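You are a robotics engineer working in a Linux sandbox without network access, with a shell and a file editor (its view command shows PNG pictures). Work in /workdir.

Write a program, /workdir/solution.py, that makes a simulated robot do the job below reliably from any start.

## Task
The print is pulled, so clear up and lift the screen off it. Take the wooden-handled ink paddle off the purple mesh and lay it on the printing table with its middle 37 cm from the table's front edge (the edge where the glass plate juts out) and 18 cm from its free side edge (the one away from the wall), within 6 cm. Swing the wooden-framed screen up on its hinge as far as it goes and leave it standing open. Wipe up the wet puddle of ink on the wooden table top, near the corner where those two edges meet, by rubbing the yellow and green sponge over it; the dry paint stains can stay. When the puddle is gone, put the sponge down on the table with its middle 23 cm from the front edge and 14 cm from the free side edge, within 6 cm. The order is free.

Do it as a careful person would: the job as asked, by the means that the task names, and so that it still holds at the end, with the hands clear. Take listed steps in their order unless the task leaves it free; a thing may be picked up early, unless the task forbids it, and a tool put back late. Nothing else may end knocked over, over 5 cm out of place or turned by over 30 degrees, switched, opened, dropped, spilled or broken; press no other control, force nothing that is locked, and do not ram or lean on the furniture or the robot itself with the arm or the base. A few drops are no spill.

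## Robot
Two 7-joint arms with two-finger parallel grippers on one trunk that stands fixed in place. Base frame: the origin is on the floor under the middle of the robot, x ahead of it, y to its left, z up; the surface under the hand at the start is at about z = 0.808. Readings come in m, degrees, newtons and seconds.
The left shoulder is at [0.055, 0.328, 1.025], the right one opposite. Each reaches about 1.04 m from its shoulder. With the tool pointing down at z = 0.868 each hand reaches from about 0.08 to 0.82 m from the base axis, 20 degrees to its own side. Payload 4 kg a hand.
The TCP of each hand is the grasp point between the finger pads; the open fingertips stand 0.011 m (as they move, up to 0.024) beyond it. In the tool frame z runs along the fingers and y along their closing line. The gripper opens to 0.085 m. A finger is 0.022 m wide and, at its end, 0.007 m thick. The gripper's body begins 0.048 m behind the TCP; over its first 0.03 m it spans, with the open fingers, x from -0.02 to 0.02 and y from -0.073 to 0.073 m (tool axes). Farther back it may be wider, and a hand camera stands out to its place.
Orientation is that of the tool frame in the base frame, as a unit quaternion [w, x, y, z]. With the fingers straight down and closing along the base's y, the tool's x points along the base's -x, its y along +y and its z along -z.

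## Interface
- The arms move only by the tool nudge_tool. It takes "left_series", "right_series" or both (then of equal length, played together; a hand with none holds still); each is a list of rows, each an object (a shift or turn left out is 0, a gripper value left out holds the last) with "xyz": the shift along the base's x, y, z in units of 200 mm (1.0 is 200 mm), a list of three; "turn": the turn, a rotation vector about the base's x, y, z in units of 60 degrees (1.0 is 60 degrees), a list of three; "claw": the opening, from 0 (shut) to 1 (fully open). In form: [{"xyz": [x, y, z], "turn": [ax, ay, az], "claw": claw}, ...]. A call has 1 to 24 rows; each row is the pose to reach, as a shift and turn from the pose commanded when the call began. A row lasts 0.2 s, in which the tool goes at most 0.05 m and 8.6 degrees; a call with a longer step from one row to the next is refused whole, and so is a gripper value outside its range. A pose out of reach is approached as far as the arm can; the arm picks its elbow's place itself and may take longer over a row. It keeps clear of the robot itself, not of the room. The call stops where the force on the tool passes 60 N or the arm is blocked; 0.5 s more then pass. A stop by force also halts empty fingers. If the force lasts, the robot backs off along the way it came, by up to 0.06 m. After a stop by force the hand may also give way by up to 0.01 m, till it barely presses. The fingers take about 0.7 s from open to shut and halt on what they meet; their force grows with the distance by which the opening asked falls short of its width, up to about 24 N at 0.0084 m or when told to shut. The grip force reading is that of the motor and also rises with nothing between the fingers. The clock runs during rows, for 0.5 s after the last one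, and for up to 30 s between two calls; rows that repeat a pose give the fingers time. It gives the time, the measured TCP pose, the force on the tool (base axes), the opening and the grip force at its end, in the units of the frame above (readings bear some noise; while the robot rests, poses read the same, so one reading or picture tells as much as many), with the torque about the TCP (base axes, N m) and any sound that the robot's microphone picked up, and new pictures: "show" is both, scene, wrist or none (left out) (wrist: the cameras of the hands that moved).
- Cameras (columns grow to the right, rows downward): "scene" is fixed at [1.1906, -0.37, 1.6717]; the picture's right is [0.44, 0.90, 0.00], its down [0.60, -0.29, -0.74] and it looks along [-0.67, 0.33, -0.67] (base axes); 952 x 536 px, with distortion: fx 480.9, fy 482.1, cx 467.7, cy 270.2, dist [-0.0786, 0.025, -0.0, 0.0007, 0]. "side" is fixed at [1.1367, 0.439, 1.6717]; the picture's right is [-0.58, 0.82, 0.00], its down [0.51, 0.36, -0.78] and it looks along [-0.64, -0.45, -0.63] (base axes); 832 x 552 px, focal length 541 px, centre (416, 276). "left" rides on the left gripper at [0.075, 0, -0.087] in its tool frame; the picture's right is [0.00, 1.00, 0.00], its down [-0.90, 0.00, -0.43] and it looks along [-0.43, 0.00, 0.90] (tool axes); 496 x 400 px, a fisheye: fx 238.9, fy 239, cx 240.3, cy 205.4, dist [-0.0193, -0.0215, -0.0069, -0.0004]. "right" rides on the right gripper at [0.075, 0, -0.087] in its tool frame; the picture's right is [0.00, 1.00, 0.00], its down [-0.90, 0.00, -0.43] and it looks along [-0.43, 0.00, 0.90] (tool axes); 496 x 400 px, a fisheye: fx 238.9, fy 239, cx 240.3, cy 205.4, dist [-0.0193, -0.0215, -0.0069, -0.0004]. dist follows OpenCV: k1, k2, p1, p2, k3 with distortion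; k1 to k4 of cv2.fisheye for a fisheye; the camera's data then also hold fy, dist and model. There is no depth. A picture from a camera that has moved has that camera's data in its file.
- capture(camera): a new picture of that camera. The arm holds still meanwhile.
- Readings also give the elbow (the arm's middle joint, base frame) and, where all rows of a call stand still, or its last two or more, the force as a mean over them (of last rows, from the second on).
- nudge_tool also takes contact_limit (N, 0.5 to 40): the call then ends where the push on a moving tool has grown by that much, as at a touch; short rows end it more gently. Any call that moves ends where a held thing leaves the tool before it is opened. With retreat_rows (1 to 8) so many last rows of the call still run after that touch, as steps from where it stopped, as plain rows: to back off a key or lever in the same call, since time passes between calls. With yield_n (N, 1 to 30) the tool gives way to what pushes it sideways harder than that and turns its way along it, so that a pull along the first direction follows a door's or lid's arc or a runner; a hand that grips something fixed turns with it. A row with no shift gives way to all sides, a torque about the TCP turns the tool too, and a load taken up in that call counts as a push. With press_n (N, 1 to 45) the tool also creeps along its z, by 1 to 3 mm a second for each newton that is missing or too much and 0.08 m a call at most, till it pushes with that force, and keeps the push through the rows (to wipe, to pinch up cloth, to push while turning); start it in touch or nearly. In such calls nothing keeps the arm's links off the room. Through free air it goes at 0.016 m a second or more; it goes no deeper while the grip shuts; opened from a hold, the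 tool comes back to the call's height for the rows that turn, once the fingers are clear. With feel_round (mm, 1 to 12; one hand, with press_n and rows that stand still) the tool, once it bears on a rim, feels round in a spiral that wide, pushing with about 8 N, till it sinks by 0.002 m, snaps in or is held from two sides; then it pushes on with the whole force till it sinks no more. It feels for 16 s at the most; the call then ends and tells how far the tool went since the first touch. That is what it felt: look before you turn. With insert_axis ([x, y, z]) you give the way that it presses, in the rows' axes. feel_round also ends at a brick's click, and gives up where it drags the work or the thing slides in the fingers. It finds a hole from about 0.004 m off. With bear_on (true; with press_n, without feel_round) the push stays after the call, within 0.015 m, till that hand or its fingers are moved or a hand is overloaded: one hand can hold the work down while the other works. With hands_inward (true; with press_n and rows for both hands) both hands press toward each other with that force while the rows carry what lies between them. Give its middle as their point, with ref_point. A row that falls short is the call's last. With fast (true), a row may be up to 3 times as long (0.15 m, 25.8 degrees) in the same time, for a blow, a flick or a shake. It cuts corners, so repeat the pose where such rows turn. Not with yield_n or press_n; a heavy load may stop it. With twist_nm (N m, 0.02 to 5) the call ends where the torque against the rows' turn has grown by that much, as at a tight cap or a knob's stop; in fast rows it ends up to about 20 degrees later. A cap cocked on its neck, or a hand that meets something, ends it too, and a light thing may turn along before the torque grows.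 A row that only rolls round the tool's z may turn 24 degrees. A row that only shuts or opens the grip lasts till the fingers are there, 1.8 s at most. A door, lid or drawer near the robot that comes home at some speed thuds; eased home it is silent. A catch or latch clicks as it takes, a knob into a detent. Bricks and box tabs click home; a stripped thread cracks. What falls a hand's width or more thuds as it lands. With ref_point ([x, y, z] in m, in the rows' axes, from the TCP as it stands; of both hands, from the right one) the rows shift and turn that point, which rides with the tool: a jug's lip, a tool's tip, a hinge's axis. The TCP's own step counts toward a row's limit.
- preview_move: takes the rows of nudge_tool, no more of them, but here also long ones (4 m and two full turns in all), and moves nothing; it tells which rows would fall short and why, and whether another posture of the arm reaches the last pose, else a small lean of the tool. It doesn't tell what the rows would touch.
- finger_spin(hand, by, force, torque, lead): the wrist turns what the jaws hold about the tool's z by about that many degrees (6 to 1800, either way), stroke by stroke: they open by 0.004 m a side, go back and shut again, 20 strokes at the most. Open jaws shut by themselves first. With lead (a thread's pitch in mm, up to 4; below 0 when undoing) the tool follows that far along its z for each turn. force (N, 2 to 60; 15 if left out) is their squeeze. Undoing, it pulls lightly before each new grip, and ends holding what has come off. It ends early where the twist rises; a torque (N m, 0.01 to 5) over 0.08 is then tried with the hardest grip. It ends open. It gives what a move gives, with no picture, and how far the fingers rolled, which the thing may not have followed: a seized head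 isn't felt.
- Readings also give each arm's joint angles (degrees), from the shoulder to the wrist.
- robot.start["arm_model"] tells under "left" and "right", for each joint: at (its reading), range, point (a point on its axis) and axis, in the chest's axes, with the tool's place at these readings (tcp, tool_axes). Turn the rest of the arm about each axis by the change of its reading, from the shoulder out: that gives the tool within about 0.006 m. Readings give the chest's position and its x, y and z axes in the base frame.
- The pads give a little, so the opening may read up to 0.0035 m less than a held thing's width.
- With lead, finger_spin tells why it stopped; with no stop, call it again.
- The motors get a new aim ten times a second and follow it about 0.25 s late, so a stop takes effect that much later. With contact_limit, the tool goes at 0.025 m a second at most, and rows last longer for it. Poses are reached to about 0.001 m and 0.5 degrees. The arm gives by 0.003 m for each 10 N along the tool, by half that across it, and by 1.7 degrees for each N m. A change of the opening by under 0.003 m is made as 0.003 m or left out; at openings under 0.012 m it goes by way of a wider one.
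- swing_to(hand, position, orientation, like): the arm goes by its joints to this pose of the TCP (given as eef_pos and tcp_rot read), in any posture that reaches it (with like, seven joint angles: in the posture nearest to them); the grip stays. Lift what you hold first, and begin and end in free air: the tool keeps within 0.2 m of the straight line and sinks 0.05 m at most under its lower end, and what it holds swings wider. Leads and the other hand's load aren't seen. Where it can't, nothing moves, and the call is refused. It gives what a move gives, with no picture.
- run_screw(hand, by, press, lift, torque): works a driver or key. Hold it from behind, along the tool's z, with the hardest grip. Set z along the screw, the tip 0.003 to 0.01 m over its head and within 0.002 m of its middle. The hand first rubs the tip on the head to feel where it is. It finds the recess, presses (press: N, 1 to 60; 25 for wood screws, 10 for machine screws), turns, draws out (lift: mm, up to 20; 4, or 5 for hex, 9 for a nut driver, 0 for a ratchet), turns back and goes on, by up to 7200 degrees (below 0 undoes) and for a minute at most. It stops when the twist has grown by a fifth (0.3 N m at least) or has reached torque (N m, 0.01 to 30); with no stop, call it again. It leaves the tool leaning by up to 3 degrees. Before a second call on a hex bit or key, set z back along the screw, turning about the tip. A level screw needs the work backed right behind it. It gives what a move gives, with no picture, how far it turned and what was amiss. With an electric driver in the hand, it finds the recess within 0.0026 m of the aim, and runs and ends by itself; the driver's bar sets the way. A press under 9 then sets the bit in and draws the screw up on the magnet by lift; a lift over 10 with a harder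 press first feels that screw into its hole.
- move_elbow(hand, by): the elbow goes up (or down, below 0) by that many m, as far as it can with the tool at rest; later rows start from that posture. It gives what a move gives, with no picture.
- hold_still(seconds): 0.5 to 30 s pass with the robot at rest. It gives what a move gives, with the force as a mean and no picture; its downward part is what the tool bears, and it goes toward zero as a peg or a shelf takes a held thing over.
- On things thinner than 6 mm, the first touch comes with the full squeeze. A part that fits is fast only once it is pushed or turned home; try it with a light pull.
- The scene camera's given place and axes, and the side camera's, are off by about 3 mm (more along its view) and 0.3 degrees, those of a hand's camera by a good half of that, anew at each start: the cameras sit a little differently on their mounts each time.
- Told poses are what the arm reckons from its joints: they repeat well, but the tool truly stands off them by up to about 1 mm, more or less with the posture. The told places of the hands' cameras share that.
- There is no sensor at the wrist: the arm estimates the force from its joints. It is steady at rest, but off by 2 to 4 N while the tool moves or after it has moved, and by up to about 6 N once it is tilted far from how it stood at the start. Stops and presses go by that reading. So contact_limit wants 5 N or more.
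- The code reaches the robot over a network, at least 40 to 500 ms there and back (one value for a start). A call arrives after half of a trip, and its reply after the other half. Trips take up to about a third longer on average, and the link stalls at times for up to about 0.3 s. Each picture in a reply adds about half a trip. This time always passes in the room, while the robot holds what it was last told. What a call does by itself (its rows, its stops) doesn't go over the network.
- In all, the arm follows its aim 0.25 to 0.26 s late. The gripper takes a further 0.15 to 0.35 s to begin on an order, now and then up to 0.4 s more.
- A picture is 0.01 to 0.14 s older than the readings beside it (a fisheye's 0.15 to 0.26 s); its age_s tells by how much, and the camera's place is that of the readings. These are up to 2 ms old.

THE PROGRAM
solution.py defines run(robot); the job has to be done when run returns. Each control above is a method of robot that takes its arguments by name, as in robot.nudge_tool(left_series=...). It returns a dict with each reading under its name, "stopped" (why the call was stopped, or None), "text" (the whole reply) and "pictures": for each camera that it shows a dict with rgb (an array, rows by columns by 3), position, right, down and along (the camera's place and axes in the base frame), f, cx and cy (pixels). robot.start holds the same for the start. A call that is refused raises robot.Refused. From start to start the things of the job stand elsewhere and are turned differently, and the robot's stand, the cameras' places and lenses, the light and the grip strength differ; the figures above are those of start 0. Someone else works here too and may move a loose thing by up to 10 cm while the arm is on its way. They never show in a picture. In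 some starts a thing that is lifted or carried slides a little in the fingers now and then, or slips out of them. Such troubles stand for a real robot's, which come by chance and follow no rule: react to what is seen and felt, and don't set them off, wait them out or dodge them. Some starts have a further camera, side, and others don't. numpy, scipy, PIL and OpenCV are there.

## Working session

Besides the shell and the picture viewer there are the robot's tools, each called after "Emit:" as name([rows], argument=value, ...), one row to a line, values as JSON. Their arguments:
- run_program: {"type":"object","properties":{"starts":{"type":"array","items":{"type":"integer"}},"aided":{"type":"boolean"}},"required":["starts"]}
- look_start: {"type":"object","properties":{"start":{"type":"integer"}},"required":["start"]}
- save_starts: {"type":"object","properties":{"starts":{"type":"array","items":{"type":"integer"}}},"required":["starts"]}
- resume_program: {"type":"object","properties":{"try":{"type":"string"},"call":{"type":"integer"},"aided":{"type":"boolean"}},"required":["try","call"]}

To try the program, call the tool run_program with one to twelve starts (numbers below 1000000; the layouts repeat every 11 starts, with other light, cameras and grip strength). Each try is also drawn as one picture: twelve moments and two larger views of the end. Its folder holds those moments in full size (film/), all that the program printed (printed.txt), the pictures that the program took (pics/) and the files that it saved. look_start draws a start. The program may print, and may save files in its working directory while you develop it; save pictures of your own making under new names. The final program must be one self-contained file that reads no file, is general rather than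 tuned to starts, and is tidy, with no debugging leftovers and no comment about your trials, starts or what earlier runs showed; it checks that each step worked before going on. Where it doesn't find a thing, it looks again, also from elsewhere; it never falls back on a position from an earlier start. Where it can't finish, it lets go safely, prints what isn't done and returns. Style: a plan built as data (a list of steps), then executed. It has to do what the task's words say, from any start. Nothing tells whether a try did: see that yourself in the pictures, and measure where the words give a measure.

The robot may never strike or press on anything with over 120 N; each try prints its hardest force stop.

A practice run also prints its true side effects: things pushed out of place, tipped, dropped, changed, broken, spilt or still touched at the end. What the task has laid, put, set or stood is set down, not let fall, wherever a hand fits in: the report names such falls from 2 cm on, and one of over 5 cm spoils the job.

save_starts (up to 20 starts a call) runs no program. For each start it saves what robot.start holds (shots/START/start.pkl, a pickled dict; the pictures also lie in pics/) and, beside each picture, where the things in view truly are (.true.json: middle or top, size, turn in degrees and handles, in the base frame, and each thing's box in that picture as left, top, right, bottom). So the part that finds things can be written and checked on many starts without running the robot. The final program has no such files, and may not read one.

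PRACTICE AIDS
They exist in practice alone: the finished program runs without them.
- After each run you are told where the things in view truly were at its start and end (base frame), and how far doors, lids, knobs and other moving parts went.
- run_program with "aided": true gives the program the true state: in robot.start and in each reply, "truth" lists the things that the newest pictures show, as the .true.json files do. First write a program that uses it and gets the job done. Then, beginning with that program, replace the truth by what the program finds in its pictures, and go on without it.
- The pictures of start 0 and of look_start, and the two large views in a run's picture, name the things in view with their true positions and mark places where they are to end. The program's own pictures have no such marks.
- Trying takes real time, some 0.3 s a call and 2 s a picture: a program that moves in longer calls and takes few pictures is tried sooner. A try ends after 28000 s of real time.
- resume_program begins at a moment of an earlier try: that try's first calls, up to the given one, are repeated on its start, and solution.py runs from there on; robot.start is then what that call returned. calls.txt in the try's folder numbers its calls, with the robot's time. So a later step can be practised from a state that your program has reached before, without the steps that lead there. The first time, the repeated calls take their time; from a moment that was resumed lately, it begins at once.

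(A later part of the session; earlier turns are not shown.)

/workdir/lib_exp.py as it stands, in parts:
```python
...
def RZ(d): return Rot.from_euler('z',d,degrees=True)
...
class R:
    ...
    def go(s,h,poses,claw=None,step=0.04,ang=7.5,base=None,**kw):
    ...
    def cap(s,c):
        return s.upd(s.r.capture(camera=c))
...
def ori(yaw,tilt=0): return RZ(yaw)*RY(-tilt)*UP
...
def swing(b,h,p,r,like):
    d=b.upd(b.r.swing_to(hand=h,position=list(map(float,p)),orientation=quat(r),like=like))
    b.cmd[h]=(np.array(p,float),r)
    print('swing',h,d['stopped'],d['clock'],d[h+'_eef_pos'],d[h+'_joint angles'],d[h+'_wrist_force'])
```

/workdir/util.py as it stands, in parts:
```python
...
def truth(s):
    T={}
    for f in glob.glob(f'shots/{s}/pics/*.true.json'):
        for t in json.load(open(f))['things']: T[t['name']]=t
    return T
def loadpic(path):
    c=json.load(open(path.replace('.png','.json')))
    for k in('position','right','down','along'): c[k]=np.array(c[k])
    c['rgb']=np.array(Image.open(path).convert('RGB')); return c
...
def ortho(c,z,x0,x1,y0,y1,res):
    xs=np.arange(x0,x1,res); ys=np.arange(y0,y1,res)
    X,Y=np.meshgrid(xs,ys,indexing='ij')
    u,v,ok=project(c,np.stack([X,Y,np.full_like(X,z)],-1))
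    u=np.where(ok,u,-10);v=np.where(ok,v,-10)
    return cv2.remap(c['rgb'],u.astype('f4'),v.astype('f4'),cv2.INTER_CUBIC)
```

```bash
cd /workdir; for r in $(ls -d runs/* | tail -2); do echo $r; cat $r/printed.txt | cut -c1-120 | sed 's/T \[[^]]*\]//' ; done
```

```text
runs/008_start1
sponge [0.877 0.121 0.816] -26.565051177077976 0.832
swing left None 8.4 [0.5002, 0.2997, 1.0796] [1.9, 18.0, -2.7, 78.6, 0.9, 83.5, -4.6] [0.8, -0.6, -0.5]
left at [0.5701 0.1604 0.96  ] err 0.0004 0.5 F [0.4, 1.1, -1.0]  w 0.0851 0.0 [21.1, 23.8, -2.1,
left at [0.8228 0.148  0.9048] err 0.0010 0.2 F [-1.1, 1.7, -0.5]  w 0.0851 0.0 [-1.3, 52.2, -22.3
left at [0.8729 0.1231 0.8349] err 0.0020 0.3 F [-0.3, 2.3, 0.5]  w 0.0851 0.1 [2.8, 64.3, -20.6, 5
left claw 0.47058823529411764 w 0.042 7.0 F [-2.7, 3.2, 3.3] [0.8728, 0.1234, 0.8373]
left at [0.8717 0.1232 0.8582] err 0.0009 0.2 F [-2.1, 2.3, -2.2]  w 0.0416 5.2 [2.9, 62.5, -20.8
left at [0.6391 0.1572 0.8572] err 0.0011 0.2 F [-0.9, 2.4, -0.5]  w 0.0416 5.6 [41.6, 38.3, 25.8
sponge [0.647 0.158 0.833] 0.6661999701831292 0.851
left at [0.6398 0.1584 0.8356] err 0.0028 0.4 F [-2.4, 1.9, 4.0]  w 0.042 6.8 [41.0, 41.0, 25.2, 
left at [0.634  0.1475 0.8354] err 0.0045 0.4 F [-1.0, -2.0, 3.8]  w 0.042 6.6 [42.1, 40.9, 24.8,
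sponge [0.642 0.145 0.816] 0.6510603802294952 0.833
left at [0.6114 0.1532 0.8353] err 0.0040 0.4 F [-0.7, -1.0, 4.4]  w 0.042 6.8 [43.0, 39.2, 24.5, 1
sponge [0.619 0.151 0.816] 0.0 0.833
left at [0.5874 0.1561 0.8351] err 0.0029 0.3 F [-3.0, -0.7, 3.2]  w 0.042 6.4 [45.1, 37.8, 25.2,
sponge [0.594 0.155 0.816] 0.6585431775635868 0.833
left at [0.7105 0.2296 0.8383] err 0.0024 0.3 F [-1.1, -0.2, 1.4]  w 0.042 6.6 [20.7, 42.8, 12.9, 
left claw 1 w 0.0851 0.0 F [-0.5, 0.1, -1.2] [0.7101, 0.2299, 0.8351]
left at [0.57   0.1603 0.9601] err 0.0003 0.2 F [-2.0, 0.6, -2.0]  w 0.0851 0.1 [37.7, 24.0, 21.3,
sponge [0.716 0.23  0.816] 0.6437457141753669 0.832
runs/008_start10
sponge [0.948 0.19  0.816] 72.57013718233213 0.832
swing left None 8.5 [0.5, 0.2998, 1.0802] [1.4, 17.9, -3.3, 78.7, 1.0, 83.4, -4.7] [-2.3, 0.6, 1.6]
left at [0.6201 0.1595 0.9607] err 0.0009 0.2 F [-1.4, -0.5, 1.6]  w 0.0853 0.2 [20.9, 29.0, 0.5, 
left at [0.8895 0.1992 0.9098] err 0.0005 0.1 F [-3.7, 0.3, 2.4]  w 0.0428 0.1 [6.3, 55.3, -6.0, 
left at [0.9424 0.1909 0.8521] err 0.0021 0.3 F [-2.0, -0.3, 3.4]  w 0.0428 0.2 [6.9, 67.9, -6.3,
sponge [0.948 0.19  0.816] 72.57013718233213 0.832
left at [0.7733 0.1915 0.8513] err 0.0018 0.4 F [0.3, -0.9, 4.7]  w 0.0428 0.0 [13.7, 46.8, 3.3, 91
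sponge [0.783 0.19  0.817] 73.17859010995915 0.835
left at [0.7722 0.1905 0.9098] err 0.0004 0.1 F [-2.9, 1.6, 1.3]  w 0.0853 0.1 [12.8, 41.2, 1.5, 
sponge [0.779 0.191 0.816] 72.99205304459264 0.832
left at [0.7775 0.1914 0.9185] err 0.0022 10.6 F [0.4, -0.6, 0.0]  w 0.0853 0.1 [12.6, 72.8, 18.1,
left at [0.7766 0.1915 0.8289] err 0.0027 10.6 F [-2.3, 1.1, -0.8]  w 0.0853 0.1 [15.9, 69.2, 17.
left claw 0.47058823529411764 w 0.0425 7.8 F [-3.2, -0.8, 1.4] [0.7776, 0.1909, 0.8319]
left at [0.7768 0.1911 0.8531] err 0.0029 10.6 F [-0.4, 0.1, -1.2]  w 0.0422 7.0 [15.5, 69.0, 17.5
left at [0.6922 0.158  0.8539] err 0.0021 10.4 F [-0.5, 0.1, 0.0]  w 0.0422 6.7 [13.8, 53.2, 0.2, 
sponge [0.693 0.157 0.834] -3.4064437549947115 0.853
left at [0.6927 0.1583 0.8316] err 0.0021 10.4 F [-3.7, 0.9, 5.6]  w 0.0425 7.9 [13.6, 54.6, 0.1, 5
left at [0.6862 0.1484 0.831 ] err 0.0037 11.0 F [-3.9, -4.4, 4.2]  w 0.0425 7.5 [14.3, 54.1, -0.3, 6
sponge [0.686 0.146 0.816] -4.653351587268389 0.833
left at [0.6637 0.1535 0.831 ] err 0.0034 10.9 F [-1.4, -5.1, 4.1]  w 0.0425 7.4 [14.2, 51.0, -0.7
sponge [0.664 0.151 0.816] -4.037710620977123 0.833
left at [0.6401 0.1553 0.8307] err 0.0034 11.0 F [-2.1, -3.8, 4.1]  w 0.0425 7.5 [14.5, 48.1, -0.8,
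sponge [0.64  0.153 0.816] -5.314545669944778 0.833
left at [0.7583 0.2304 0.8335] err 0.0018 10.8 F [0.4, -2.0, 2.5]  w 0.0425 7.7 [6.2, 63.4, -0.5, 3
left claw 1 w 0.0847 0.0 F [-2.6, -0.6, -0.8] [0.7575, 0.2304, 0.8312]
left at [0.6175 0.1598 0.9584] err 0.0030 10.5 F [-2.0, 0.4, -0.4]  w 0.0847 0.1 [21.1, 26.4, 3.4,
sponge [0.757 0.23  0.816] -1.930587441167006 0.832
```

```bash
cd /workdir; python3 -c "
from util import *
rows=[]
for r,F,S in (('runs/008_start10',0.53,0.37),('runs/008_start1',0.48,0.37)):
    fs=sorted(glob.glob(r+'/pics/*_scene.png')); L=sorted(glob.glob(r+'/pics/*_left.png'))
    ims=[ortho(loadpic(f),0.8,F-0.03,F+0.30,S-0.38,S+0.02,0.001)[:330,:400] for f in [fs[1],fs[2],fs[-1],L[1],L[-1]]]
    rows.append(np.hstack(ims))
Image.fromarray(np.vstack(rows)).save('o.png')
c=loadpic('shots/0/pics/000_scene.png'); Image.fromarray(ortho(c,0.0,-1.0,1.2,-1.2,1.4,0.004)).save('o2.png')"
```

```text
(no output)
```

View /workdir/o.png

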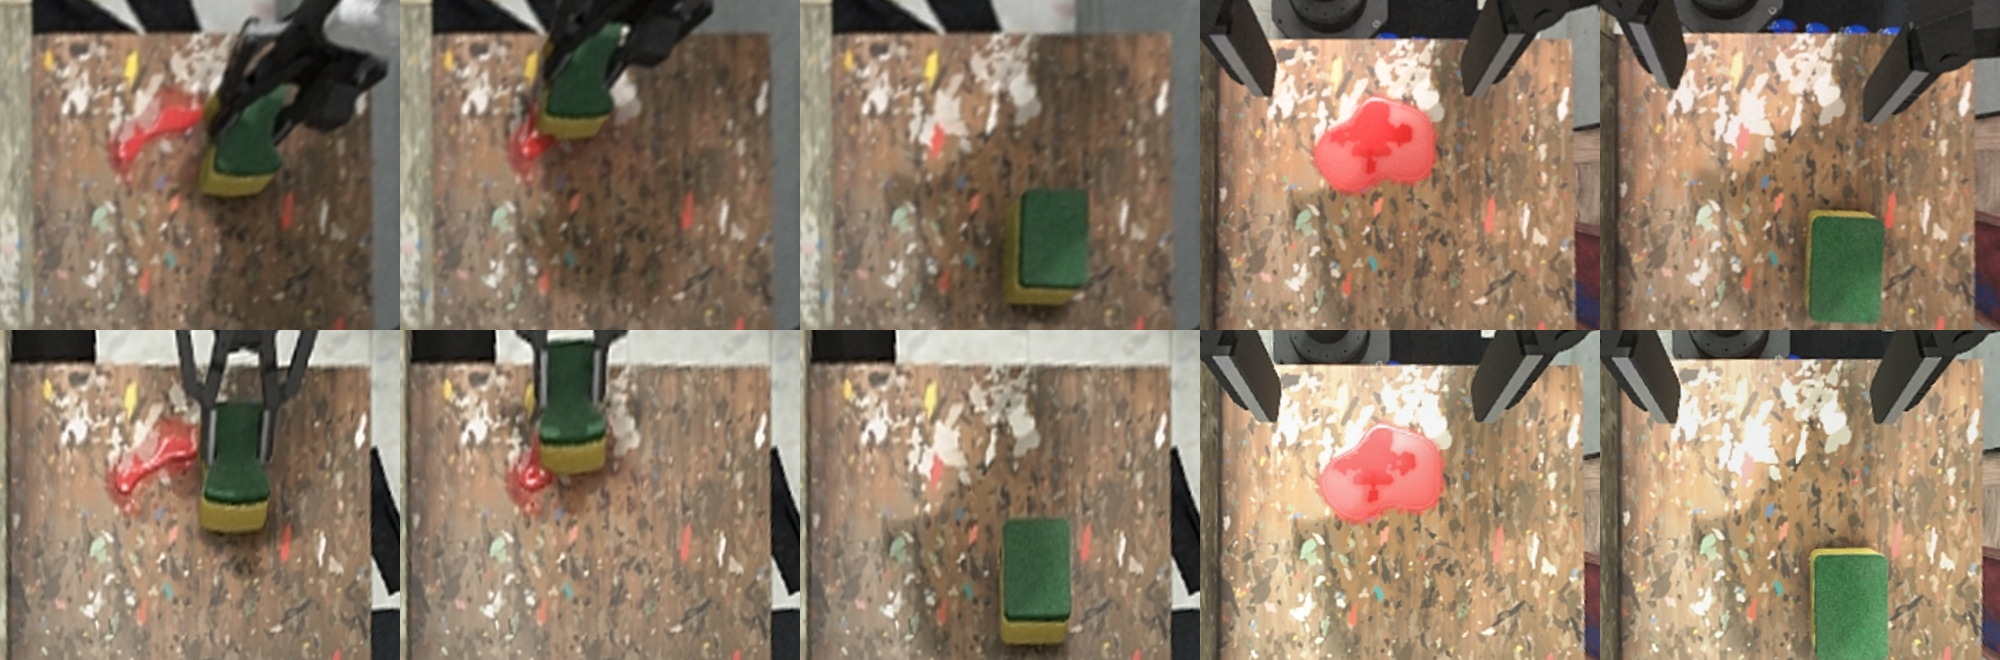

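View /workdir/o2.png

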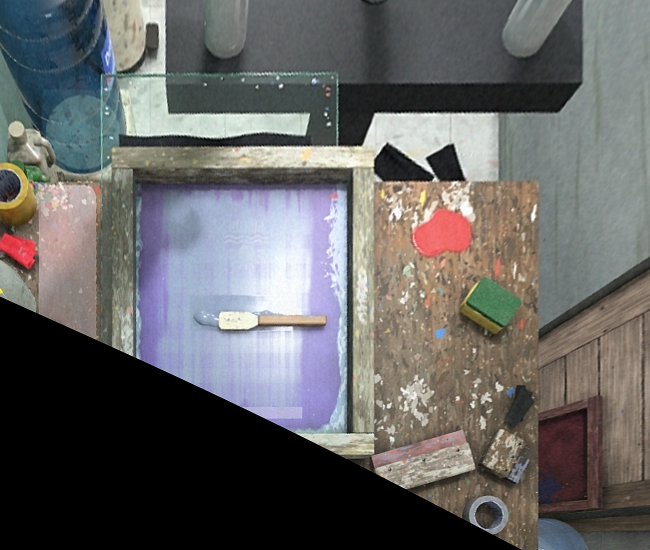

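```bash
cd /workdir; cat > e1.py <<'E'
def run(robot):
    b=R(robot)
    sc=b.T['printing screen']; piv=np.array(sc['pivot']); F=piv[0]-0.615; S=piv[1]+0.62
    swing(b,'left',(F+0.05,S-0.17,1.08),ori(0,25),[10,15,0,90,0,50,0])
    swing(b,'right',(F+0.10,piv[1],1.12),ori(0,25),[5,15,0,80,0,55,0])
    b.cap('left'); b.cap('right')
    pd=b.T['ink paddle']; c=np.array(pd['centre']); yaw=pd['yaw']; g=c-0.02*RZ(yaw).apply([1,0,0])
    yaw=(yaw+90)%180-90; r=ori(yaw,25)
    b.go('right',[(g+(0,0,0.015)-0.10*r.apply([0,0,1]),r)],claw=0.6,show='wrist')
    b.go('right',[((F+0.11,S-0.48,1.0),ori(90,45))],claw=1,show='wrist')
    print(json.dumps(b.T['ink paddle']),json.dumps(b.T['sponge']))
E
cat lib_exp.py e1.py > solution.py
```

```text
(no output)
```

Emit:
run_program(starts=[0,2,3,8,9,12,17,21,23,27,29,37], aided=true)

```text
start 0: the program ran to its end; ended at 29 s after 7 calls; force stops 0; side effects: screen was not taken as far as it goes; sponge was laid on the spill, not wiped over it; picture: runs/009_start0/film.png
truly, at the start (base frame, m): ink paddle middle [0.729, -0.237, 0.816], turned -90.0 degrees; left side of the printing table top [0.66, 0.14, 0.8], turned -90.0 degrees; printing screen middle [0.719, -0.303, 0.825], turned to -0.0 degrees (shut 0.0, open 68.0); sponge middle [0.699, 0.207, 0.816]; black shirt panel middle [0.604, -0.356, 0.805], its own corners [[0.34, -0.156, 0.805], [0.336, -0.554, 0.805], [0.869, -0.528, 0.805], [0.869, -0.191, 0.805]], 100% lying open
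truly, at the end (base frame, m): ink paddle middle [0.729, -0.237, 0.816], turned -90.0 degrees; left side of the printing table top [0.66, 0.14, 0.8], turned -90.0 degrees; printing screen middle [0.719, -0.303, 0.825], turned to -0.0 degrees (shut 0.0, open 68.0); sponge middle [0.699, 0.207, 0.816]; black shirt panel middle [0.604, -0.356, 0.805], its own corners [[0.34, -0.156, 0.805], [0.336, -0.554, 0.805], [0.869, -0.528, 0.805], [0.869, -0.191, 0.805]], 100% lying open
truly, parts that move: printing screen turns from 0 (shut) to 68 (open) degrees: -0 at the start, -0 to -0 on the way, -0 at the end
swing left None 7.5 [0.48, 0.1498, 1.0796] [37.2, 4.9, 5.8, 100.6, 15.5, 53.7, -38.5] [-0.1, 1.3, 1.8]
swing right None 15.8 [0.5296, -0.2998, 1.12] [1.7, 4.2, -3.6, 93.7, 3.1, 57.5, -6.5] [-1.2, 0.7, -1.0]
right at [ 0.7212 -0.1783  0.9273] err 0.0103 3.2 F [-1.0, -0.6, -0.3] T [0.14, -0.1, -0.11] w 0.0512 0.0 [23.8, 74.3, 26.0, 2.2, -0.5, 110.6, -102.1] 
right at [ 0.533  -0.1653  1.0063] err 0.0108 3.3 F [0.8, 0.4, 1.0] T [-0.17, -0.08, 0.07] w 0.0853 0.1 [-45.2, 58.6, -83.0, 89.1, 18.3, 59.4, 66.5] 
{"name": "ink paddle", "centre": [0.729, -0.237, 0.816], "size": [0.22, 0.036, 0.012], "yaw": -90.0, "tilt": 0, "foot_top_z": [0.81, 0.822]} {"name": "sponge", "centre": [0.699, 0.207, 0.816], "corners": [[0.749, 0.228, 0.803], [0.699, 0.261, 0.817], [0.649, 0.186, 0.829], [0.699, 0.153, 0.803]], "top_z": 0.832}

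start 2: the program ran to its end; ended at 22 s after 6 calls; force stops 0; side effects: screen was not taken as far as it goes; sponge was laid on the spill, not wiped over it; picture: runs/009_start2/film.png
truly, at the start (base frame, m): ink paddle middle [0.625, -0.234, 0.816], turned -172.0 degrees; left side of the printing table top [0.71, 0.19, 0.8], turned -90.0 degrees; printing screen middle [0.769, -0.253, 0.825], turned to -0.0 degrees (shut 0.0, open 68.0); sponge middle [0.727, 0.207, 0.816]; black shirt panel middle [0.654, -0.306, 0.805], its own corners [[0.39, -0.106, 0.805], [0.386, -0.504, 0.805], [0.919, -0.478, 0.805], [0.919, -0.141, 0.805]], 100% lying open
truly, at the end (base frame, m): ink paddle middle [0.625, -0.234, 0.816], turned -172.0 degrees; left side of the printing table top [0.71, 0.19, 0.8], turned -90.0 degrees; printing screen middle [0.769, -0.253, 0.825], turned to -0.0 degrees (shut 0.0, open 68.0); sponge middle [0.727, 0.207, 0.816]; black shirt panel middle [0.654, -0.306, 0.805], its own corners [[0.39, -0.106, 0.805], [0.386, -0.504, 0.805], [0.919, -0.478, 0.805], [0.919, -0.141, 0.805]], 100% lying open; clear tape on the mesh middle [0.965, -0.25, 0.811], its own corners [[0.953, -0.125, 0.811], [0.953, -0.375, 0.811], [0.977, -0.375, 0.811], [0.977, -0.125, 0.811]], 100% lying open
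truly, parts that move: printing screen turns from 0 (shut) to 68 (open) degrees: -0 at the start, -0 to -0 on the way, -0 at the end
swing left None 7.6 [0.5299, 0.1997, 1.0802] [31.3, 7.9, 12.1, 97.1, 8.4, 51.8, -23.4] [-0.8, 2.5, 0.1]
swing right None 15.5 [0.5802, -0.2502, 1.1197] [12.2, 11.8, 1.1, 84.8, 5.1, 59.2, -13.1] [0.3, -0.1, 2.0]
right at [ 0.6031 -0.2375  0.9213] err 0.0005 0.2 F [0.7, 0.5, 1.4] T [-0.12, 0.19, -0.08] w 0.0513 0.0 [8.5, 25.4, -1.9, 104.8, 3.7, 24.8, -5.0] 
right at [ 0.59   -0.1105  0.9996] err 0.0006 0.3 F [0.6, 0.7, 0.8] T [-0.12, 0.07, 0.0] w 0.0853 0.1 [-29.6, 50.2, -59.5, 79.7, -2.7, 56.2, 78.3] 
{"name": "ink paddle", "centre": [0.625, -0.234, 0.816], "size": [0.22, 0.036, 0.012], "yaw": -172.0, "tilt": 0, "foot_top_z": [0.81, 0.822]} {"name": "sponge", "centre": [0.727, 0.207, 0.816], "corners": [[0.779, 0.191, 0.803], [0.761, 0.249, 0.817], [0.675, 0.223, 0.829], [0.693, 0.165, 0.817]], "top_z": 0.832}

start 3: the program ran to its end; ended at 20 s after 6 calls; force stops 0; side effects: screen was not taken as far as it goes; sponge was laid on the spill, not wiped over it; picture: runs/009_start3/film.png
truly, at the start (base frame, m): ink paddle middle [0.807, -0.195, 0.816], turned -121.0 degrees; left side of the printing table top [0.76, 0.19, 0.8], turned -90.0 degrees; printing screen middle [0.819, -0.253, 0.825], turned to -0.0 degrees (shut 0.0, open 68.0); sponge middle [0.759, 0.14, 0.816]
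truly, at the end (base frame, m): ink paddle middle [0.807, -0.195, 0.816], turned -121.0 degrees; left side of the printing table top [0.76, 0.19, 0.8], turned -90.0 degrees; printing screen middle [0.819, -0.253, 0.825], turned to -0.0 degrees (shut 0.0, open 68.0); sponge middle [0.759, 0.14, 0.816]; black shirt panel middle [0.704, -0.306, 0.805], its own corners [[0.44, -0.106, 0.805], [0.436, -0.504, 0.805], [0.969, -0.478, 0.805], [0.969, -0.141, 0.805]], 100% lying open; clear tape on the mesh middle [1.015, -0.25, 0.811], its own corners [[1.003, -0.125, 0.811], [1.003, -0.375, 0.811], [1.027, -0.375, 0.811], [1.027, -0.125, 0.811]], 100% lying open
truly, parts that move: printing screen turns from 0 (shut) to 68 (open) degrees: -0 at the start, -0 to -0 on the way, -0 at the end
swing left None 7.8 [0.5796, 0.1997, 1.08] [31.0, 14.3, 16.3, 89.4, 3.8, 52.8, -17.8] [-2.2, -1.9, 1.2]
swing right None 15.5 [0.6295, -0.25, 1.1195] [12.9, 18.2, 4.3, 76.2, 2.6, 60.8, -10.0] [-1.1, -1.2, 1.7]
right at [ 0.7961 -0.2135  0.9214] err 0.0008 0.2 F [0.9, -0.6, 0.2] T [-0.15, -0.04, 0.08] w 0.0512 0.0 [-4.8, 59.4, -17.3, 39.3, -6.2, 68.4, 58.3] 
right at [ 0.64   -0.1101  0.9998] err 0.0002 0.2 F [0.6, -1.2, -2.0] T [0.14, 0.06, 0.05] w 0.0852 0.0 [-18.5, 48.9, -39.8, 67.6, -17.3, 64.4, 88.2] 
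{"name": "ink paddle", "centre": [0.807, -0.195, 0.816], "size": [0.22, 0.036, 0.012], "yaw": -121.0, "tilt": 0, "foot_top_z": [0.81, 0.822]} {"name": "sponge", "centre": [0.759, 0.14, 0.816], "corners": [[0.807, 0.164, 0.817], [0.755, 0.194, 0.803], [0.711, 0.116, 0.803], [0.763, 0.086, 0.803]], "top_z": 0.832}

start 8: the program ran to its end; ended at 25 s after 7 calls; force stops 0; side effects: screen was not taken as far as it goes; sponge was laid on the spill, not wiped over it; picture: runs/009_start8/film.png
truly, at the start (base frame, m): ink paddle middle [0.579, -0.181, 0.816], turned 111.0 degrees; left side of the printing table top [0.66, 0.19, 0.8], turned -90.0 degrees; printing screen middle [0.719, -0.253, 0.825], turned to -0.0 degrees (shut 0.0, open 68.0); sponge middle [0.687, 0.058, 0.816]; black shirt panel middle [0.604, -0.306, 0.805], its own corners [[0.34, -0.106, 0.805], [0.336, -0.504, 0.805], [0.869, -0.478, 0.805], [0.869, -0.141, 0.805]], 100% lying open
truly, at the end (base frame, m): ink paddle middle [0.579, -0.181, 0.816], turned 111.0 degrees; left side of the printing table top [0.66, 0.19, 0.8], turned -90.0 degrees; printing screen middle [0.719, -0.253, 0.825], turned to -0.0 degrees (shut 0.0, open 68.0); sponge middle [0.687, 0.058, 0.816]; black shirt panel middle [0.604, -0.306, 0.805], its own corners [[0.34, -0.106, 0.805], [0.336, -0.504, 0.805], [0.869, -0.478, 0.805], [0.869, -0.141, 0.805]], 100% lying open; clear tape on the mesh middle [0.915, -0.25, 0.811], its own corners [[0.903, -0.125, 0.811], [0.903, -0.375, 0.811], [0.927, -0.375, 0.811], [0.927, -0.125, 0.811]], 100% lying open
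truly, parts that move: printing screen turns from 0 (shut) to 68 (open) degrees: -0 at the start, -0 to -0 on the way, -0 at the end
swing left None 7.3 [0.4803, 0.2007, 1.0797] [35.8, 1.8, 12.5, 103.9, 11.8, 52.1, -29.2] [0.5, -0.2, -0.4]
swing right None 14.9 [0.5305, -0.2502, 1.1196] [14.3, 5.2, 1.3, 92.8, 6.4, 57.9, -15.1] [0.9, -1.4, -0.9]
right at [ 0.5711 -0.1598  0.9212] err 0.0006 0.4 F [-0.5, 1.1, -1.0] T [-0.31, -0.17, 0.03] w 0.0512 0.2 [45.1, 40.9, 23.3, 78.5, 10.9, 65.9, -100.8] 
right at [ 0.5394 -0.11    0.9996] err 0.0007 0.4 F [2.5, 1.5, 1.1] T [-0.27, 0.13, 0.36] w 0.0853 0.1 [-39.3, 62.1, -87.2, 90.6, 28.3, 54.6, 51.9] 
{"name": "ink paddle", "centre": [0.579, -0.181, 0.816], "size": [0.22, 0.036, 0.012], "yaw": 111.0, "tilt": 0, "foot_top_z": [0.81, 0.822]} {"name": "sponge", "centre": [0.687, 0.058, 0.816], "corners": [[0.732, 0.028, 0.803], [0.732, 0.088, 0.803], [0.642, 0.088, 0.817], [0.642, 0.028, 0.803]], "top_z": 0.832}

start 9: the program ran to its end; ended at 21 s after 6 calls; force stops 0; side effects: screen was not taken as far as it goes; sponge was laid on the spill, not wiped over it; picture: runs/009_start9/film.png
truly, at the start (base frame, m): ink paddle middle [0.868, -0.17, 0.816], turned -147.0 degrees; left side of the printing table top [0.76, 0.24, 0.8], turned -90.0 degrees; printing screen middle [0.819, -0.203, 0.825], turned to -0.0 degrees (shut 0.0, open 68.0); sponge middle [0.871, 0.338, 0.816]
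truly, at the end (base frame, m): ink paddle middle [0.868, -0.17, 0.816], turned -147.0 degrees; left side of the printing table top [0.76, 0.24, 0.8], turned -90.0 degrees; printing screen middle [0.819, -0.203, 0.825], turned to -0.0 degrees (shut 0.0, open 68.0); sponge middle [0.871, 0.338, 0.816]; black shirt panel middle [0.704, -0.256, 0.805], its own corners [[0.44, -0.056, 0.805], [0.436, -0.454, 0.805], [0.969, -0.428, 0.805], [0.969, -0.091, 0.805]], 100% lying open; clear tape on the mesh middle [1.015, -0.2, 0.811], its own corners [[1.003, -0.075, 0.811], [1.003, -0.325, 0.811], [1.027, -0.325, 0.811], [1.027, -0.075, 0.811]], 100% lying open
truly, parts that move: printing screen turns from 0 (shut) to 68 (open) degrees: -0 at the start, -0 to -0 on the way, -0 at the end
swing left None 8.0 [0.5802, 0.2503, 1.0802] [14.4, 12.7, 3.7, 90.9, 4.9, 52.2, -13.1] [0.3, 0.4, -1.1]
swing right None 15.4 [0.6294, -0.2002, 1.1197] [19.7, 19.8, 5.3, 74.0, 4.9, 62.0, -16.5] [-0.5, -1.1, 0.2]
right at [ 0.8497 -0.1815  0.9239] err 0.0024 0.2 F [-0.4, 0.0, 1.8] T [-0.16, -0.03, -0.03] w 0.0513 0.1 [4.3, 61.9, -8.8, 32.3, -3.2, 63.3, 27.0] 
right at [ 0.6403 -0.0598  1.0002] err 0.0004 0.3 F [0.5, -0.8, 0.8] T [-0.09, 0.07, 0.04] w 0.0853 0.1 [-14.2, 49.8, -42.3, 66.7, -14.2, 60.9, 82.8] 
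{"name": "ink paddle", "centre": [0.868, -0.17, 0.816], "size": [0.22, 0.036, 0.012], "yaw": -147.0, "tilt": 0, "foot_top_z": [0.81, 0.822]} {"name": "sponge", "centre": [0.871, 0.338, 0.816], "corners": [[0.9, 0.293, 0.817], [0.902, 0.382, 0.803], [0.842, 0.383, 0.817], [0.84, 0.294, 0.829]], "top_z": 0.832}

start 12: the program ran to its end; ended at 21 s after 6 calls; force stops 0; side effects: screen was not taken as far as it goes; sponge was laid on the spill, not wiped over it; picture: runs/009_start12/film.png
truly, at the start (base frame, m): ink paddle middle [0.756, -0.22, 0.816], turned 27.0 degrees; left side of the printing table top [0.71, 0.19, 0.8], turned -90.0 degrees; printing screen middle [0.769, -0.253, 0.825], turned to -0.0 degrees (shut 0.0, open 68.0); sponge middle [0.877, 0.121, 0.816]; black shirt panel middle [0.654, -0.306, 0.805], its own corners [[0.39, -0.106, 0.805], [0.386, -0.504, 0.805], [0.919, -0.478, 0.805], [0.919, -0.141, 0.805]], 100% lying open
truly, at the end (base frame, m): ink paddle middle [0.756, -0.22, 0.816], turned 27.0 degrees; left side of the printing table top [0.71, 0.19, 0.8], turned -90.0 degrees; printing screen middle [0.769, -0.253, 0.825], turned to -0.0 degrees (shut 0.0, open 68.0); sponge middle [0.877, 0.121, 0.816]; black shirt panel middle [0.654, -0.306, 0.805], its own corners [[0.39, -0.106, 0.805], [0.386, -0.504, 0.805], [0.919, -0.478, 0.805], [0.919, -0.141, 0.805]], 100% lying open; clear tape on the mesh middle [0.965, -0.25, 0.811], its own corners [[0.953, -0.125, 0.811], [0.953, -0.375, 0.811], [0.977, -0.375, 0.811], [0.977, -0.125, 0.811]], 100% lying open
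truly, parts that move: printing screen turns from 0 (shut) to 68 (open) degrees: -0 at the start, -0 to -0 on the way, -0 at the end
swing left None 7.5 [0.5303, 0.1994, 1.0805] [31.2, 7.9, 12.1, 97.1, 8.3, 51.7, -23.3] [1.5, 2.0, 1.0]
swing right None 15.3 [0.5803, -0.2499, 1.1201] [13.4, 11.7, 2.5, 84.8, 4.8, 59.1, -12.6] [0.9, -3.2, -0.1]
right at [ 0.7007 -0.2481  0.9216] err 0.0002 0.2 F [1.4, -2.7, 0.8] T [0.18, 0.39, 0.07] w 0.0513 0.0 [-3.7, 37.6, -10.1, 83.1, -6.3, 36.9, 28.0] 
right at [ 0.5898 -0.1105  0.9997] err 0.0006 0.1 F [3.2, -1.6, -0.6] T [0.11, 0.11, 0.45] w 0.0853 0.1 [-26.1, 46.4, -50.2, 79.5, -12.2, 57.6, 85.3] 
{"name": "ink paddle", "centre": [0.756, -0.22, 0.816], "size": [0.22, 0.036, 0.012], "yaw": 27.0, "tilt": 0, "foot_top_z": [0.81, 0.822]} {"name": "sponge", "centre": [0.877, 0.121, 0.816], "corners": [[0.93, 0.128, 0.803], [0.85, 0.168, 0.803], [0.824, 0.114, 0.803], [0.904, 0.074, 0.817]], "top_z": 0.832}

start 17: the program ran to its end; ended at 22 s after 6 calls; force stops 0; side effects: screen was not taken as far as it goes; sponge was laid on the spill, not wiped over it; picture: runs/009_start17/film.png
truly, at the start (base frame, m): ink paddle middle [0.709, -0.167, 0.816], turned 143.0 degrees; left side of the printing table top [0.76, 0.24, 0.8], turned -90.0 degrees; printing screen middle [0.819, -0.203, 0.825], turned to -0.0 degrees (shut 0.0, open 68.0); sponge middle [0.846, 0.309, 0.816]
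truly, at the end (base frame, m): ink paddle middle [0.709, -0.167, 0.816], turned 143.0 degrees; left side of the printing table top [0.76, 0.24, 0.8], turned -90.0 degrees; printing screen middle [0.819, -0.203, 0.825], turned to -0.0 degrees (shut 0.0, open 68.0); sponge middle [0.846, 0.309, 0.816]; black shirt panel middle [0.704, -0.256, 0.805], its own corners [[0.44, -0.056, 0.805], [0.436, -0.454, 0.805], [0.969, -0.428, 0.805], [0.969, -0.091, 0.805]], 100% lying open; clear tape on the mesh middle [1.015, -0.2, 0.811], its own corners [[1.003, -0.075, 0.811], [1.003, -0.325, 0.811], [1.027, -0.325, 0.811], [1.027, -0.075, 0.811]], 100% lying open
truly, parts that move: printing screen turns from 0 (shut) to 68 (open) degrees: -0 at the start, -0 to -0 on the way, -0 at the end
swing left None 8.1 [0.58, 0.2503, 1.0802] [15.0, 12.4, 4.8, 91.5, 4.0, 51.5, -12.4] [-2.4, -0.5, 0.4]
swing right None 15.5 [0.6294, -0.1997, 1.1202] [20.2, 19.8, 5.8, 73.8, 4.9, 62.3, -16.6] [-0.3, -0.6, 0.1]
right at [ 0.6912 -0.1532  0.9213] err 0.0005 0.2 F [0.6, 1.6, -0.2] T [-0.13, 0.1, 0.01] w 0.0511 0.2 [35.5, 45.3, 19.5, 68.8, 9.6, 55.2, -64.9] 
right at [ 0.6395 -0.0603  0.9993] err 0.0009 0.4 F [-1.2, 1.8, -0.4] T [-0.21, -0.13, 0.09] w 0.085 0.0 [-21.5, 59.0, -66.7, 66.8, 11.6, 60.0, 66.7] 
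{"name": "ink paddle", "centre": [0.709, -0.167, 0.816], "size": [0.22, 0.036, 0.012], "yaw": 143.0, "tilt": 0, "foot_top_z": [0.81, 0.822]} {"name": "sponge", "centre": [0.846, 0.309, 0.816], "corners": [[0.894, 0.285, 0.829], [0.886, 0.345, 0.817], [0.798, 0.333, 0.803], [0.806, 0.273, 0.817]], "top_z": 0.832}

start 21: the program ran to its end; ended at 21 s after 6 calls; force stops 0; side effects: screen was not taken as far as it goes; sponge was laid on the spill, not wiped over it; picture: runs/009_start21/film.png
truly, at the start (base frame, m): ink paddle middle [0.682, -0.149, 0.816], turned 63.0 degrees; left side of the printing table top [0.76, 0.19, 0.8], turned -90.0 degrees; printing screen middle [0.819, -0.253, 0.825], turned to -0.0 degrees (shut 0.0, open 68.0); sponge middle [0.948, 0.19, 0.816]
truly, at the end (base frame, m): ink paddle middle [0.682, -0.149, 0.816], turned 63.0 degrees; left side of the printing table top [0.76, 0.19, 0.8], turned -90.0 degrees; printing screen middle [0.819, -0.253, 0.825], turned to -0.0 degrees (shut 0.0, open 68.0); sponge middle [0.948, 0.19, 0.816]; black shirt panel middle [0.704, -0.306, 0.805], its own corners [[0.44, -0.106, 0.805], [0.436, -0.504, 0.805], [0.969, -0.478, 0.805], [0.969, -0.141, 0.805]], 100% lying open; clear tape on the mesh middle [1.015, -0.25, 0.811], its own corners [[1.003, -0.125, 0.811], [1.003, -0.375, 0.811], [1.027, -0.375, 0.811], [1.027, -0.125, 0.811]], 100% lying open
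truly, parts that move: printing screen turns from 0 (shut) to 68 (open) degrees: -0 at the start, -0 to -0 on the way, -0 at the end
swing left None 7.9 [0.5798, 0.1997, 1.0801] [29.5, 14.2, 14.4, 89.4, 4.3, 52.7, -18.3] [-1.2, 1.0, 1.9]
swing right None 15.8 [0.6304, -0.2501, 1.1199] [11.9, 18.3, 2.6, 76.1, 3.6, 60.8, -10.7] [-0.4, -1.4, 0.9]
right at [ 0.6544 -0.2045  0.9218] err 0.0007 0.3 F [-1.2, -1.5, 0.4] T [0.07, -0.11, 0.06] w 0.0512 0.1 [-10.9, 40.2, -20.6, 80.3, -11.2, 48.8, 65.8] 
right at [ 0.6399 -0.1103  1.0004] err 0.0005 0.2 F [-0.5, -0.1, -0.5] T [-0.15, -0.02, -0.12] w 0.0852 0.1 [-17.8, 48.8, -38.5, 66.9, -18.3, 65.4, 88.9] 
{"name": "ink paddle", "centre": [0.682, -0.149, 0.816], "size": [0.22, 0.036, 0.012], "yaw": 63.0, "tilt": 0, "foot_top_z": [0.81, 0.822]} {"name": "sponge", "centre": [0.948, 0.19, 0.816], "corners": [[0.99, 0.224, 0.817], [0.933, 0.242, 0.803], [0.906, 0.156, 0.803], [0.963, 0.138, 0.803]], "top_z": 0.832}

start 23: the program ran to its end; ended at 22 s after 6 calls; force stops 0; side effects: screen was not taken as far as it goes; sponge was laid on the spill, not wiped over it; picture: runs/009_start23/film.png
truly, at the start (base frame, m): ink paddle middle [0.756, -0.22, 0.816], turned 27.0 degrees; left side of the printing table top [0.71, 0.19, 0.8], turned -90.0 degrees; printing screen middle [0.769, -0.253, 0.825], turned to -0.0 degrees (shut 0.0, open 68.0); sponge middle [0.877, 0.121, 0.816]; black shirt panel middle [0.654, -0.306, 0.805], its own corners [[0.39, -0.106, 0.805], [0.386, -0.504, 0.805], [0.919, -0.478, 0.805], [0.919, -0.141, 0.805]], 100% lying open
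truly, at the end (base frame, m): ink paddle middle [0.756, -0.22, 0.816], turned 27.0 degrees; left side of the printing table top [0.71, 0.19, 0.8], turned -90.0 degrees; printing screen middle [0.769, -0.253, 0.825], turned to -0.0 degrees (shut 0.0, open 68.0); sponge middle [0.877, 0.121, 0.816]; black shirt panel middle [0.654, -0.306, 0.805], its own corners [[0.39, -0.106, 0.805], [0.386, -0.504, 0.805], [0.919, -0.478, 0.805], [0.919, -0.141, 0.805]], 100% lying open; clear tape on the mesh middle [0.965, -0.25, 0.811], its own corners [[0.953, -0.125, 0.811], [0.953, -0.375, 0.811], [0.977, -0.375, 0.811], [0.977, -0.125, 0.811]], 100% lying open
truly, parts that move: printing screen turns from 0 (shut) to 68 (open) degrees: -0 at the start, -0 to -0 on the way, -0 at the end
swing left None 7.7 [0.53, 0.2002, 1.0805] [28.1, 7.9, 8.7, 97.0, 8.7, 51.8, -23.8] [0.5, -0.1, -0.4]
swing right None 15.6 [0.5799, -0.2498, 1.1196] [15.9, 11.7, 5.6, 85.0, 4.1, 59.1, -12.2] [-1.0, -0.8, 0.6]
right at [ 0.7009 -0.2482  0.9208] err 0.0009 0.2 F [-1.1, -1.9, -0.2] T [0.25, -0.22, 0.04] w 0.0512 0.0 [-1.5, 37.4, -6.4, 83.1, -10.0, 37.1, 30.9] 
right at [ 0.59   -0.1099  1.0001] err 0.0001 0.2 F [-1.8, -1.1, -0.1] T [0.03, -0.34, -0.19] w 0.0853 0.1 [-24.2, 44.8, -45.8, 79.4, -16.3, 58.4, 88.1] 
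{"name": "ink paddle", "centre": [0.756, -0.22, 0.816], "size": [0.22, 0.036, 0.012], "yaw": 27.0, "tilt": 0, "foot_top_z": [0.81, 0.822]} {"name": "sponge", "centre": [0.877, 0.121, 0.816], "corners": [[0.93, 0.128, 0.803], [0.85, 0.168, 0.803], [0.824, 0.114, 0.803], [0.904, 0.074, 0.817]], "top_z": 0.832}

start 27: the program ran to its end; ended at 21 s after 6 calls; force stops 0; side effects: screen was not taken as far as it goes; sponge was laid on the spill, not wiped over it; picture: runs/009_start27/film.png
truly, at the start (base frame, m): ink paddle middle [0.777, -0.14, 0.816], turned 5.0 degrees; left side of the printing table top [0.71, 0.24, 0.8], turned -90.0 degrees; printing screen middle [0.769, -0.203, 0.825], turned to -0.0 degrees (shut 0.0, open 68.0); sponge middle [0.849, 0.184, 0.816]; black shirt panel middle [0.654, -0.256, 0.805], its own corners [[0.39, -0.056, 0.805], [0.386, -0.454, 0.805], [0.919, -0.428, 0.805], [0.919, -0.091, 0.805]], 100% lying open
truly, at the end (base frame, m): ink paddle middle [0.777, -0.14, 0.816], turned 5.0 degrees; left side of the printing table top [0.71, 0.24, 0.8], turned -90.0 degrees; printing screen middle [0.769, -0.203, 0.825], turned to -0.0 degrees (shut 0.0, open 68.0); sponge middle [0.849, 0.184, 0.816]; black shirt panel middle [0.654, -0.256, 0.805], its own corners [[0.39, -0.056, 0.805], [0.386, -0.454, 0.805], [0.919, -0.428, 0.805], [0.919, -0.091, 0.805]], 100% lying open; clear tape on the mesh middle [0.965, -0.2, 0.811], its own corners [[0.953, -0.075, 0.811], [0.953, -0.325, 0.811], [0.977, -0.325, 0.811], [0.977, -0.075, 0.811]], 100% lying open
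truly, parts that move: printing screen turns from 0 (shut) to 68 (open) degrees: -0 at the start, -0 to -0 on the way, -0 at the end
swing left None 7.9 [0.5302, 0.25, 1.0802] [15.4, 6.0, 2.7, 99.2, 6.6, 50.4, -16.0] [-0.9, -1.1, 0.0]
swing right None 15.2 [0.5793, -0.1997, 1.1195] [23.6, 13.2, 6.8, 83.2, 6.7, 59.7, -19.3] [0.2, -0.3, 0.4]
right at [ 0.7149 -0.145   0.9211] err 0.0007 0.3 F [-0.8, -0.3, 0.5] T [0.11, -0.09, -0.1] w 0.0513 0.0 [20.9, 40.4, 4.7, 76.8, 4.3, 38.5, -16.0] 
right at [ 0.5897 -0.0598  0.9995] err 0.0006 0.2 F [-0.4, 4.2, -0.8] T [-0.66, 0.05, 0.1] w 0.0852 0.0 [-23.4, 49.9, -58.0, 79.0, -2.9, 53.1, 74.8] 
{"name": "ink paddle", "centre": [0.777, -0.14, 0.816], "size": [0.22, 0.036, 0.012], "yaw": 5.0, "tilt": 0, "foot_top_z": [0.81, 0.822]} {"name": "sponge", "centre": [0.849, 0.184, 0.816], "corners": [[0.899, 0.165, 0.803], [0.848, 0.238, 0.803], [0.799, 0.203, 0.817], [0.85, 0.13, 0.829]], "top_z": 0.832}

start 29: the program ran to its end; ended at 20 s after 6 calls; force stops 0; side effects: screen was not taken as far as it goes; sponge was laid on the spill, not wiped over it; picture: runs/009_start29/film.png
truly, at the start (base frame, m): ink paddle middle [0.736, -0.251, 0.816], turned -109.0 degrees; left side of the printing table top [0.71, 0.19, 0.8], turned -90.0 degrees; printing screen middle [0.769, -0.253, 0.825], turned to -0.0 degrees (shut 0.0, open 68.0); sponge middle [0.807, 0.103, 0.816]; black shirt panel middle [0.654, -0.306, 0.805], its own corners [[0.39, -0.106, 0.805], [0.386, -0.504, 0.805], [0.919, -0.478, 0.805], [0.919, -0.141, 0.805]], 100% lying open
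truly, at the end (base frame, m): ink paddle middle [0.736, -0.251, 0.816], turned -109.0 degrees; left side of the printing table top [0.71, 0.19, 0.8], turned -90.0 degrees; printing screen middle [0.769, -0.253, 0.825], turned to -0.0 degrees (shut 0.0, open 68.0); sponge middle [0.807, 0.103, 0.816]; black shirt panel middle [0.654, -0.306, 0.805], its own corners [[0.39, -0.106, 0.805], [0.386, -0.504, 0.805], [0.919, -0.478, 0.805], [0.919, -0.141, 0.805]], 100% lying open; clear tape on the mesh middle [0.965, -0.25, 0.811], its own corners [[0.953, -0.125, 0.811], [0.953, -0.375, 0.811], [0.977, -0.375, 0.811], [0.977, -0.125, 0.811]], 100% lying open
truly, parts that move: printing screen turns from 0 (shut) to 68 (open) degrees: -0 at the start, -0 to -0 on the way, -0 at the end; sprayer trigger turns from 0 (shut) to 20 (open) degrees: -0 at the start, -0 to -0 on the way, -0 at the end
swing left None 7.5 [0.5302, 0.1999, 1.0801] [30.3, 8.0, 11.0, 97.0, 8.7, 51.9, -23.9] [0.3, 3.0, -0.8]
swing right None 15.1 [0.5806, -0.2499, 1.1201] [16.8, 11.6, 7.0, 85.1, 3.2, 58.8, -11.3] [-0.1, -0.9, 0.8]
right at [ 0.7288 -0.2716  0.9218] err 0.0005 0.3 F [-0.2, 0.7, -0.4] T [-0.09, 0.06, -0.06] w 0.0512 0.0 [-14.6, 53.3, -21.8, 53.9, -7.3, 67.8, 75.6] 
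right at [ 0.5895 -0.1105  1.0002] err 0.0007 0.4 F [-0.5, -1.1, -0.7] T [-0.02, -0.19, -0.06] w 0.0853 0.0 [-22.4, 42.9, -41.3, 80.2, -20.6, 58.6, 91.4] 
{"name": "ink paddle", "centre": [0.736, -0.251, 0.816], "size": [0.22, 0.036, 0.012], "yaw": -109.0, "tilt": 0, "foot_top_z": [0.81, 0.822]} {"name": "sponge", "centre": [0.807, 0.103, 0.816], "corners": [[0.84, 0.146, 0.829], [0.78, 0.15, 0.817], [0.774, 0.06, 0.803], [0.834, 0.056, 0.817]], "top_z": 0.832}

start 37: the program ran to its end; ended at 22 s after 6 calls; force stops 0; side effects: screen was not taken as far as it goes; sponge was laid on the spill, not wiped over it; picture: runs/009_start37/film.png
truly, at the start (base frame, m): ink paddle middle [0.79, -0.136, 0.816], turned 134.0 degrees; left side of the printing table top [0.71, 0.19, 0.8], turned -90.0 degrees; printing screen middle [0.769, -0.253, 0.825], turned to -0.0 degrees (shut 0.0, open 68.0); sponge middle [0.7, 0.066, 0.816]; black shirt panel middle [0.654, -0.306, 0.805], its own corners [[0.39, -0.106, 0.805], [0.386, -0.504, 0.805], [0.919, -0.478, 0.805], [0.919, -0.141, 0.805]], 100% lying open
truly, at the end (base frame, m): ink paddle middle [0.79, -0.136, 0.816], turned 134.0 degrees; left side of the printing table top [0.71, 0.19, 0.8], turned -90.0 degrees; printing screen middle [0.769, -0.253, 0.825], turned to -0.0 degrees (shut 0.0, open 68.0); sponge middle [0.7, 0.066, 0.816]; black shirt panel middle [0.654, -0.306, 0.805], its own corners [[0.39, -0.106, 0.805], [0.386, -0.504, 0.805], [0.919, -0.478, 0.805], [0.919, -0.141, 0.805]], 100% lying open; clear tape on the mesh middle [0.965, -0.25, 0.811], its own corners [[0.953, -0.125, 0.811], [0.953, -0.375, 0.811], [0.977, -0.375, 0.811], [0.977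, -0.125, 0.811]], 100% lying open
truly, parts that move: printing screen turns from 0 (shut) to 68 (open) degrees: -0 at the start, -0 to -0 on the way, -0 at the end
swing left None 7.5 [0.5301, 0.1998, 1.0797] [32.2, 8.0, 13.3, 97.2, 7.8, 51.7, -23.0] [-0.2, -0.6, 1.2]
swing right None 15.0 [0.58, -0.2498, 1.12] [12.6, 11.8, 1.4, 84.7, 5.1, 59.3, -12.7] [0.2, 0.6, -0.2]
right at [ 0.775  -0.1207  0.9223] err 0.0011 0.2 F [-0.5, -0.9, -0.3] T [0.21, -0.13, 0.06] w 0.0512 0.0 [28.9, 64.6, 15.3, 26.1, 9.6, 81.3, -70.1] 
right at [ 0.59   -0.1104  1.0011] err 0.0012 0.2 F [-0.8, 2.3, -1.4] T [0.06, -0.03, -0.02] w 0.0852 0.0 [-32.9, 57.4, -73.5, 79.2, 14.1, 57.5, 65.6] 
{"name": "ink paddle", "centre": [0.79, -0.136, 0.816], "size": [0.22, 0.036, 0.012], "yaw": 134.0, "tilt": 0, "foot_top_z": [0.81, 0.822]} {"name": "sponge", "centre": [0.7, 0.066, 0.816], "corners": [[0.754, 0.065, 0.803], [0.681, 0.116, 0.803], [0.646, 0.067, 0.803], [0.719, 0.016, 0.817]], "top_z": 0.832}
```

```bash
cd /workdir; ls runs/009_start2/pics | grep png | tr '\n' ' '; python3 -c "
from util import *
ims=[]
for s in (0,2,3,8,9,12,17,21,23,27,29,37):
    pv=truth(s)['printing screen']['pivot']; F=pv[0]-0.615; S=pv[1]+0.62
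    f=sorted(glob.glob(f'runs/009_start{s}/pics/*_right.png'))[1]
    ims.append(ortho(loadpic(f),0.81,F-0.09,F+0.63,S-0.94,S-0.30,0.0015)[:480,:426])
Image.fromarray(np.vstack([np.hstack(ims[i:i+4]) for i in (0,4,8)])).save('o.png')
"
```

```text
000_left.png 000_right.png 000_scene.png 000_side.png 005_left.png 006_right.png 007_right.png 008_right.png 
```

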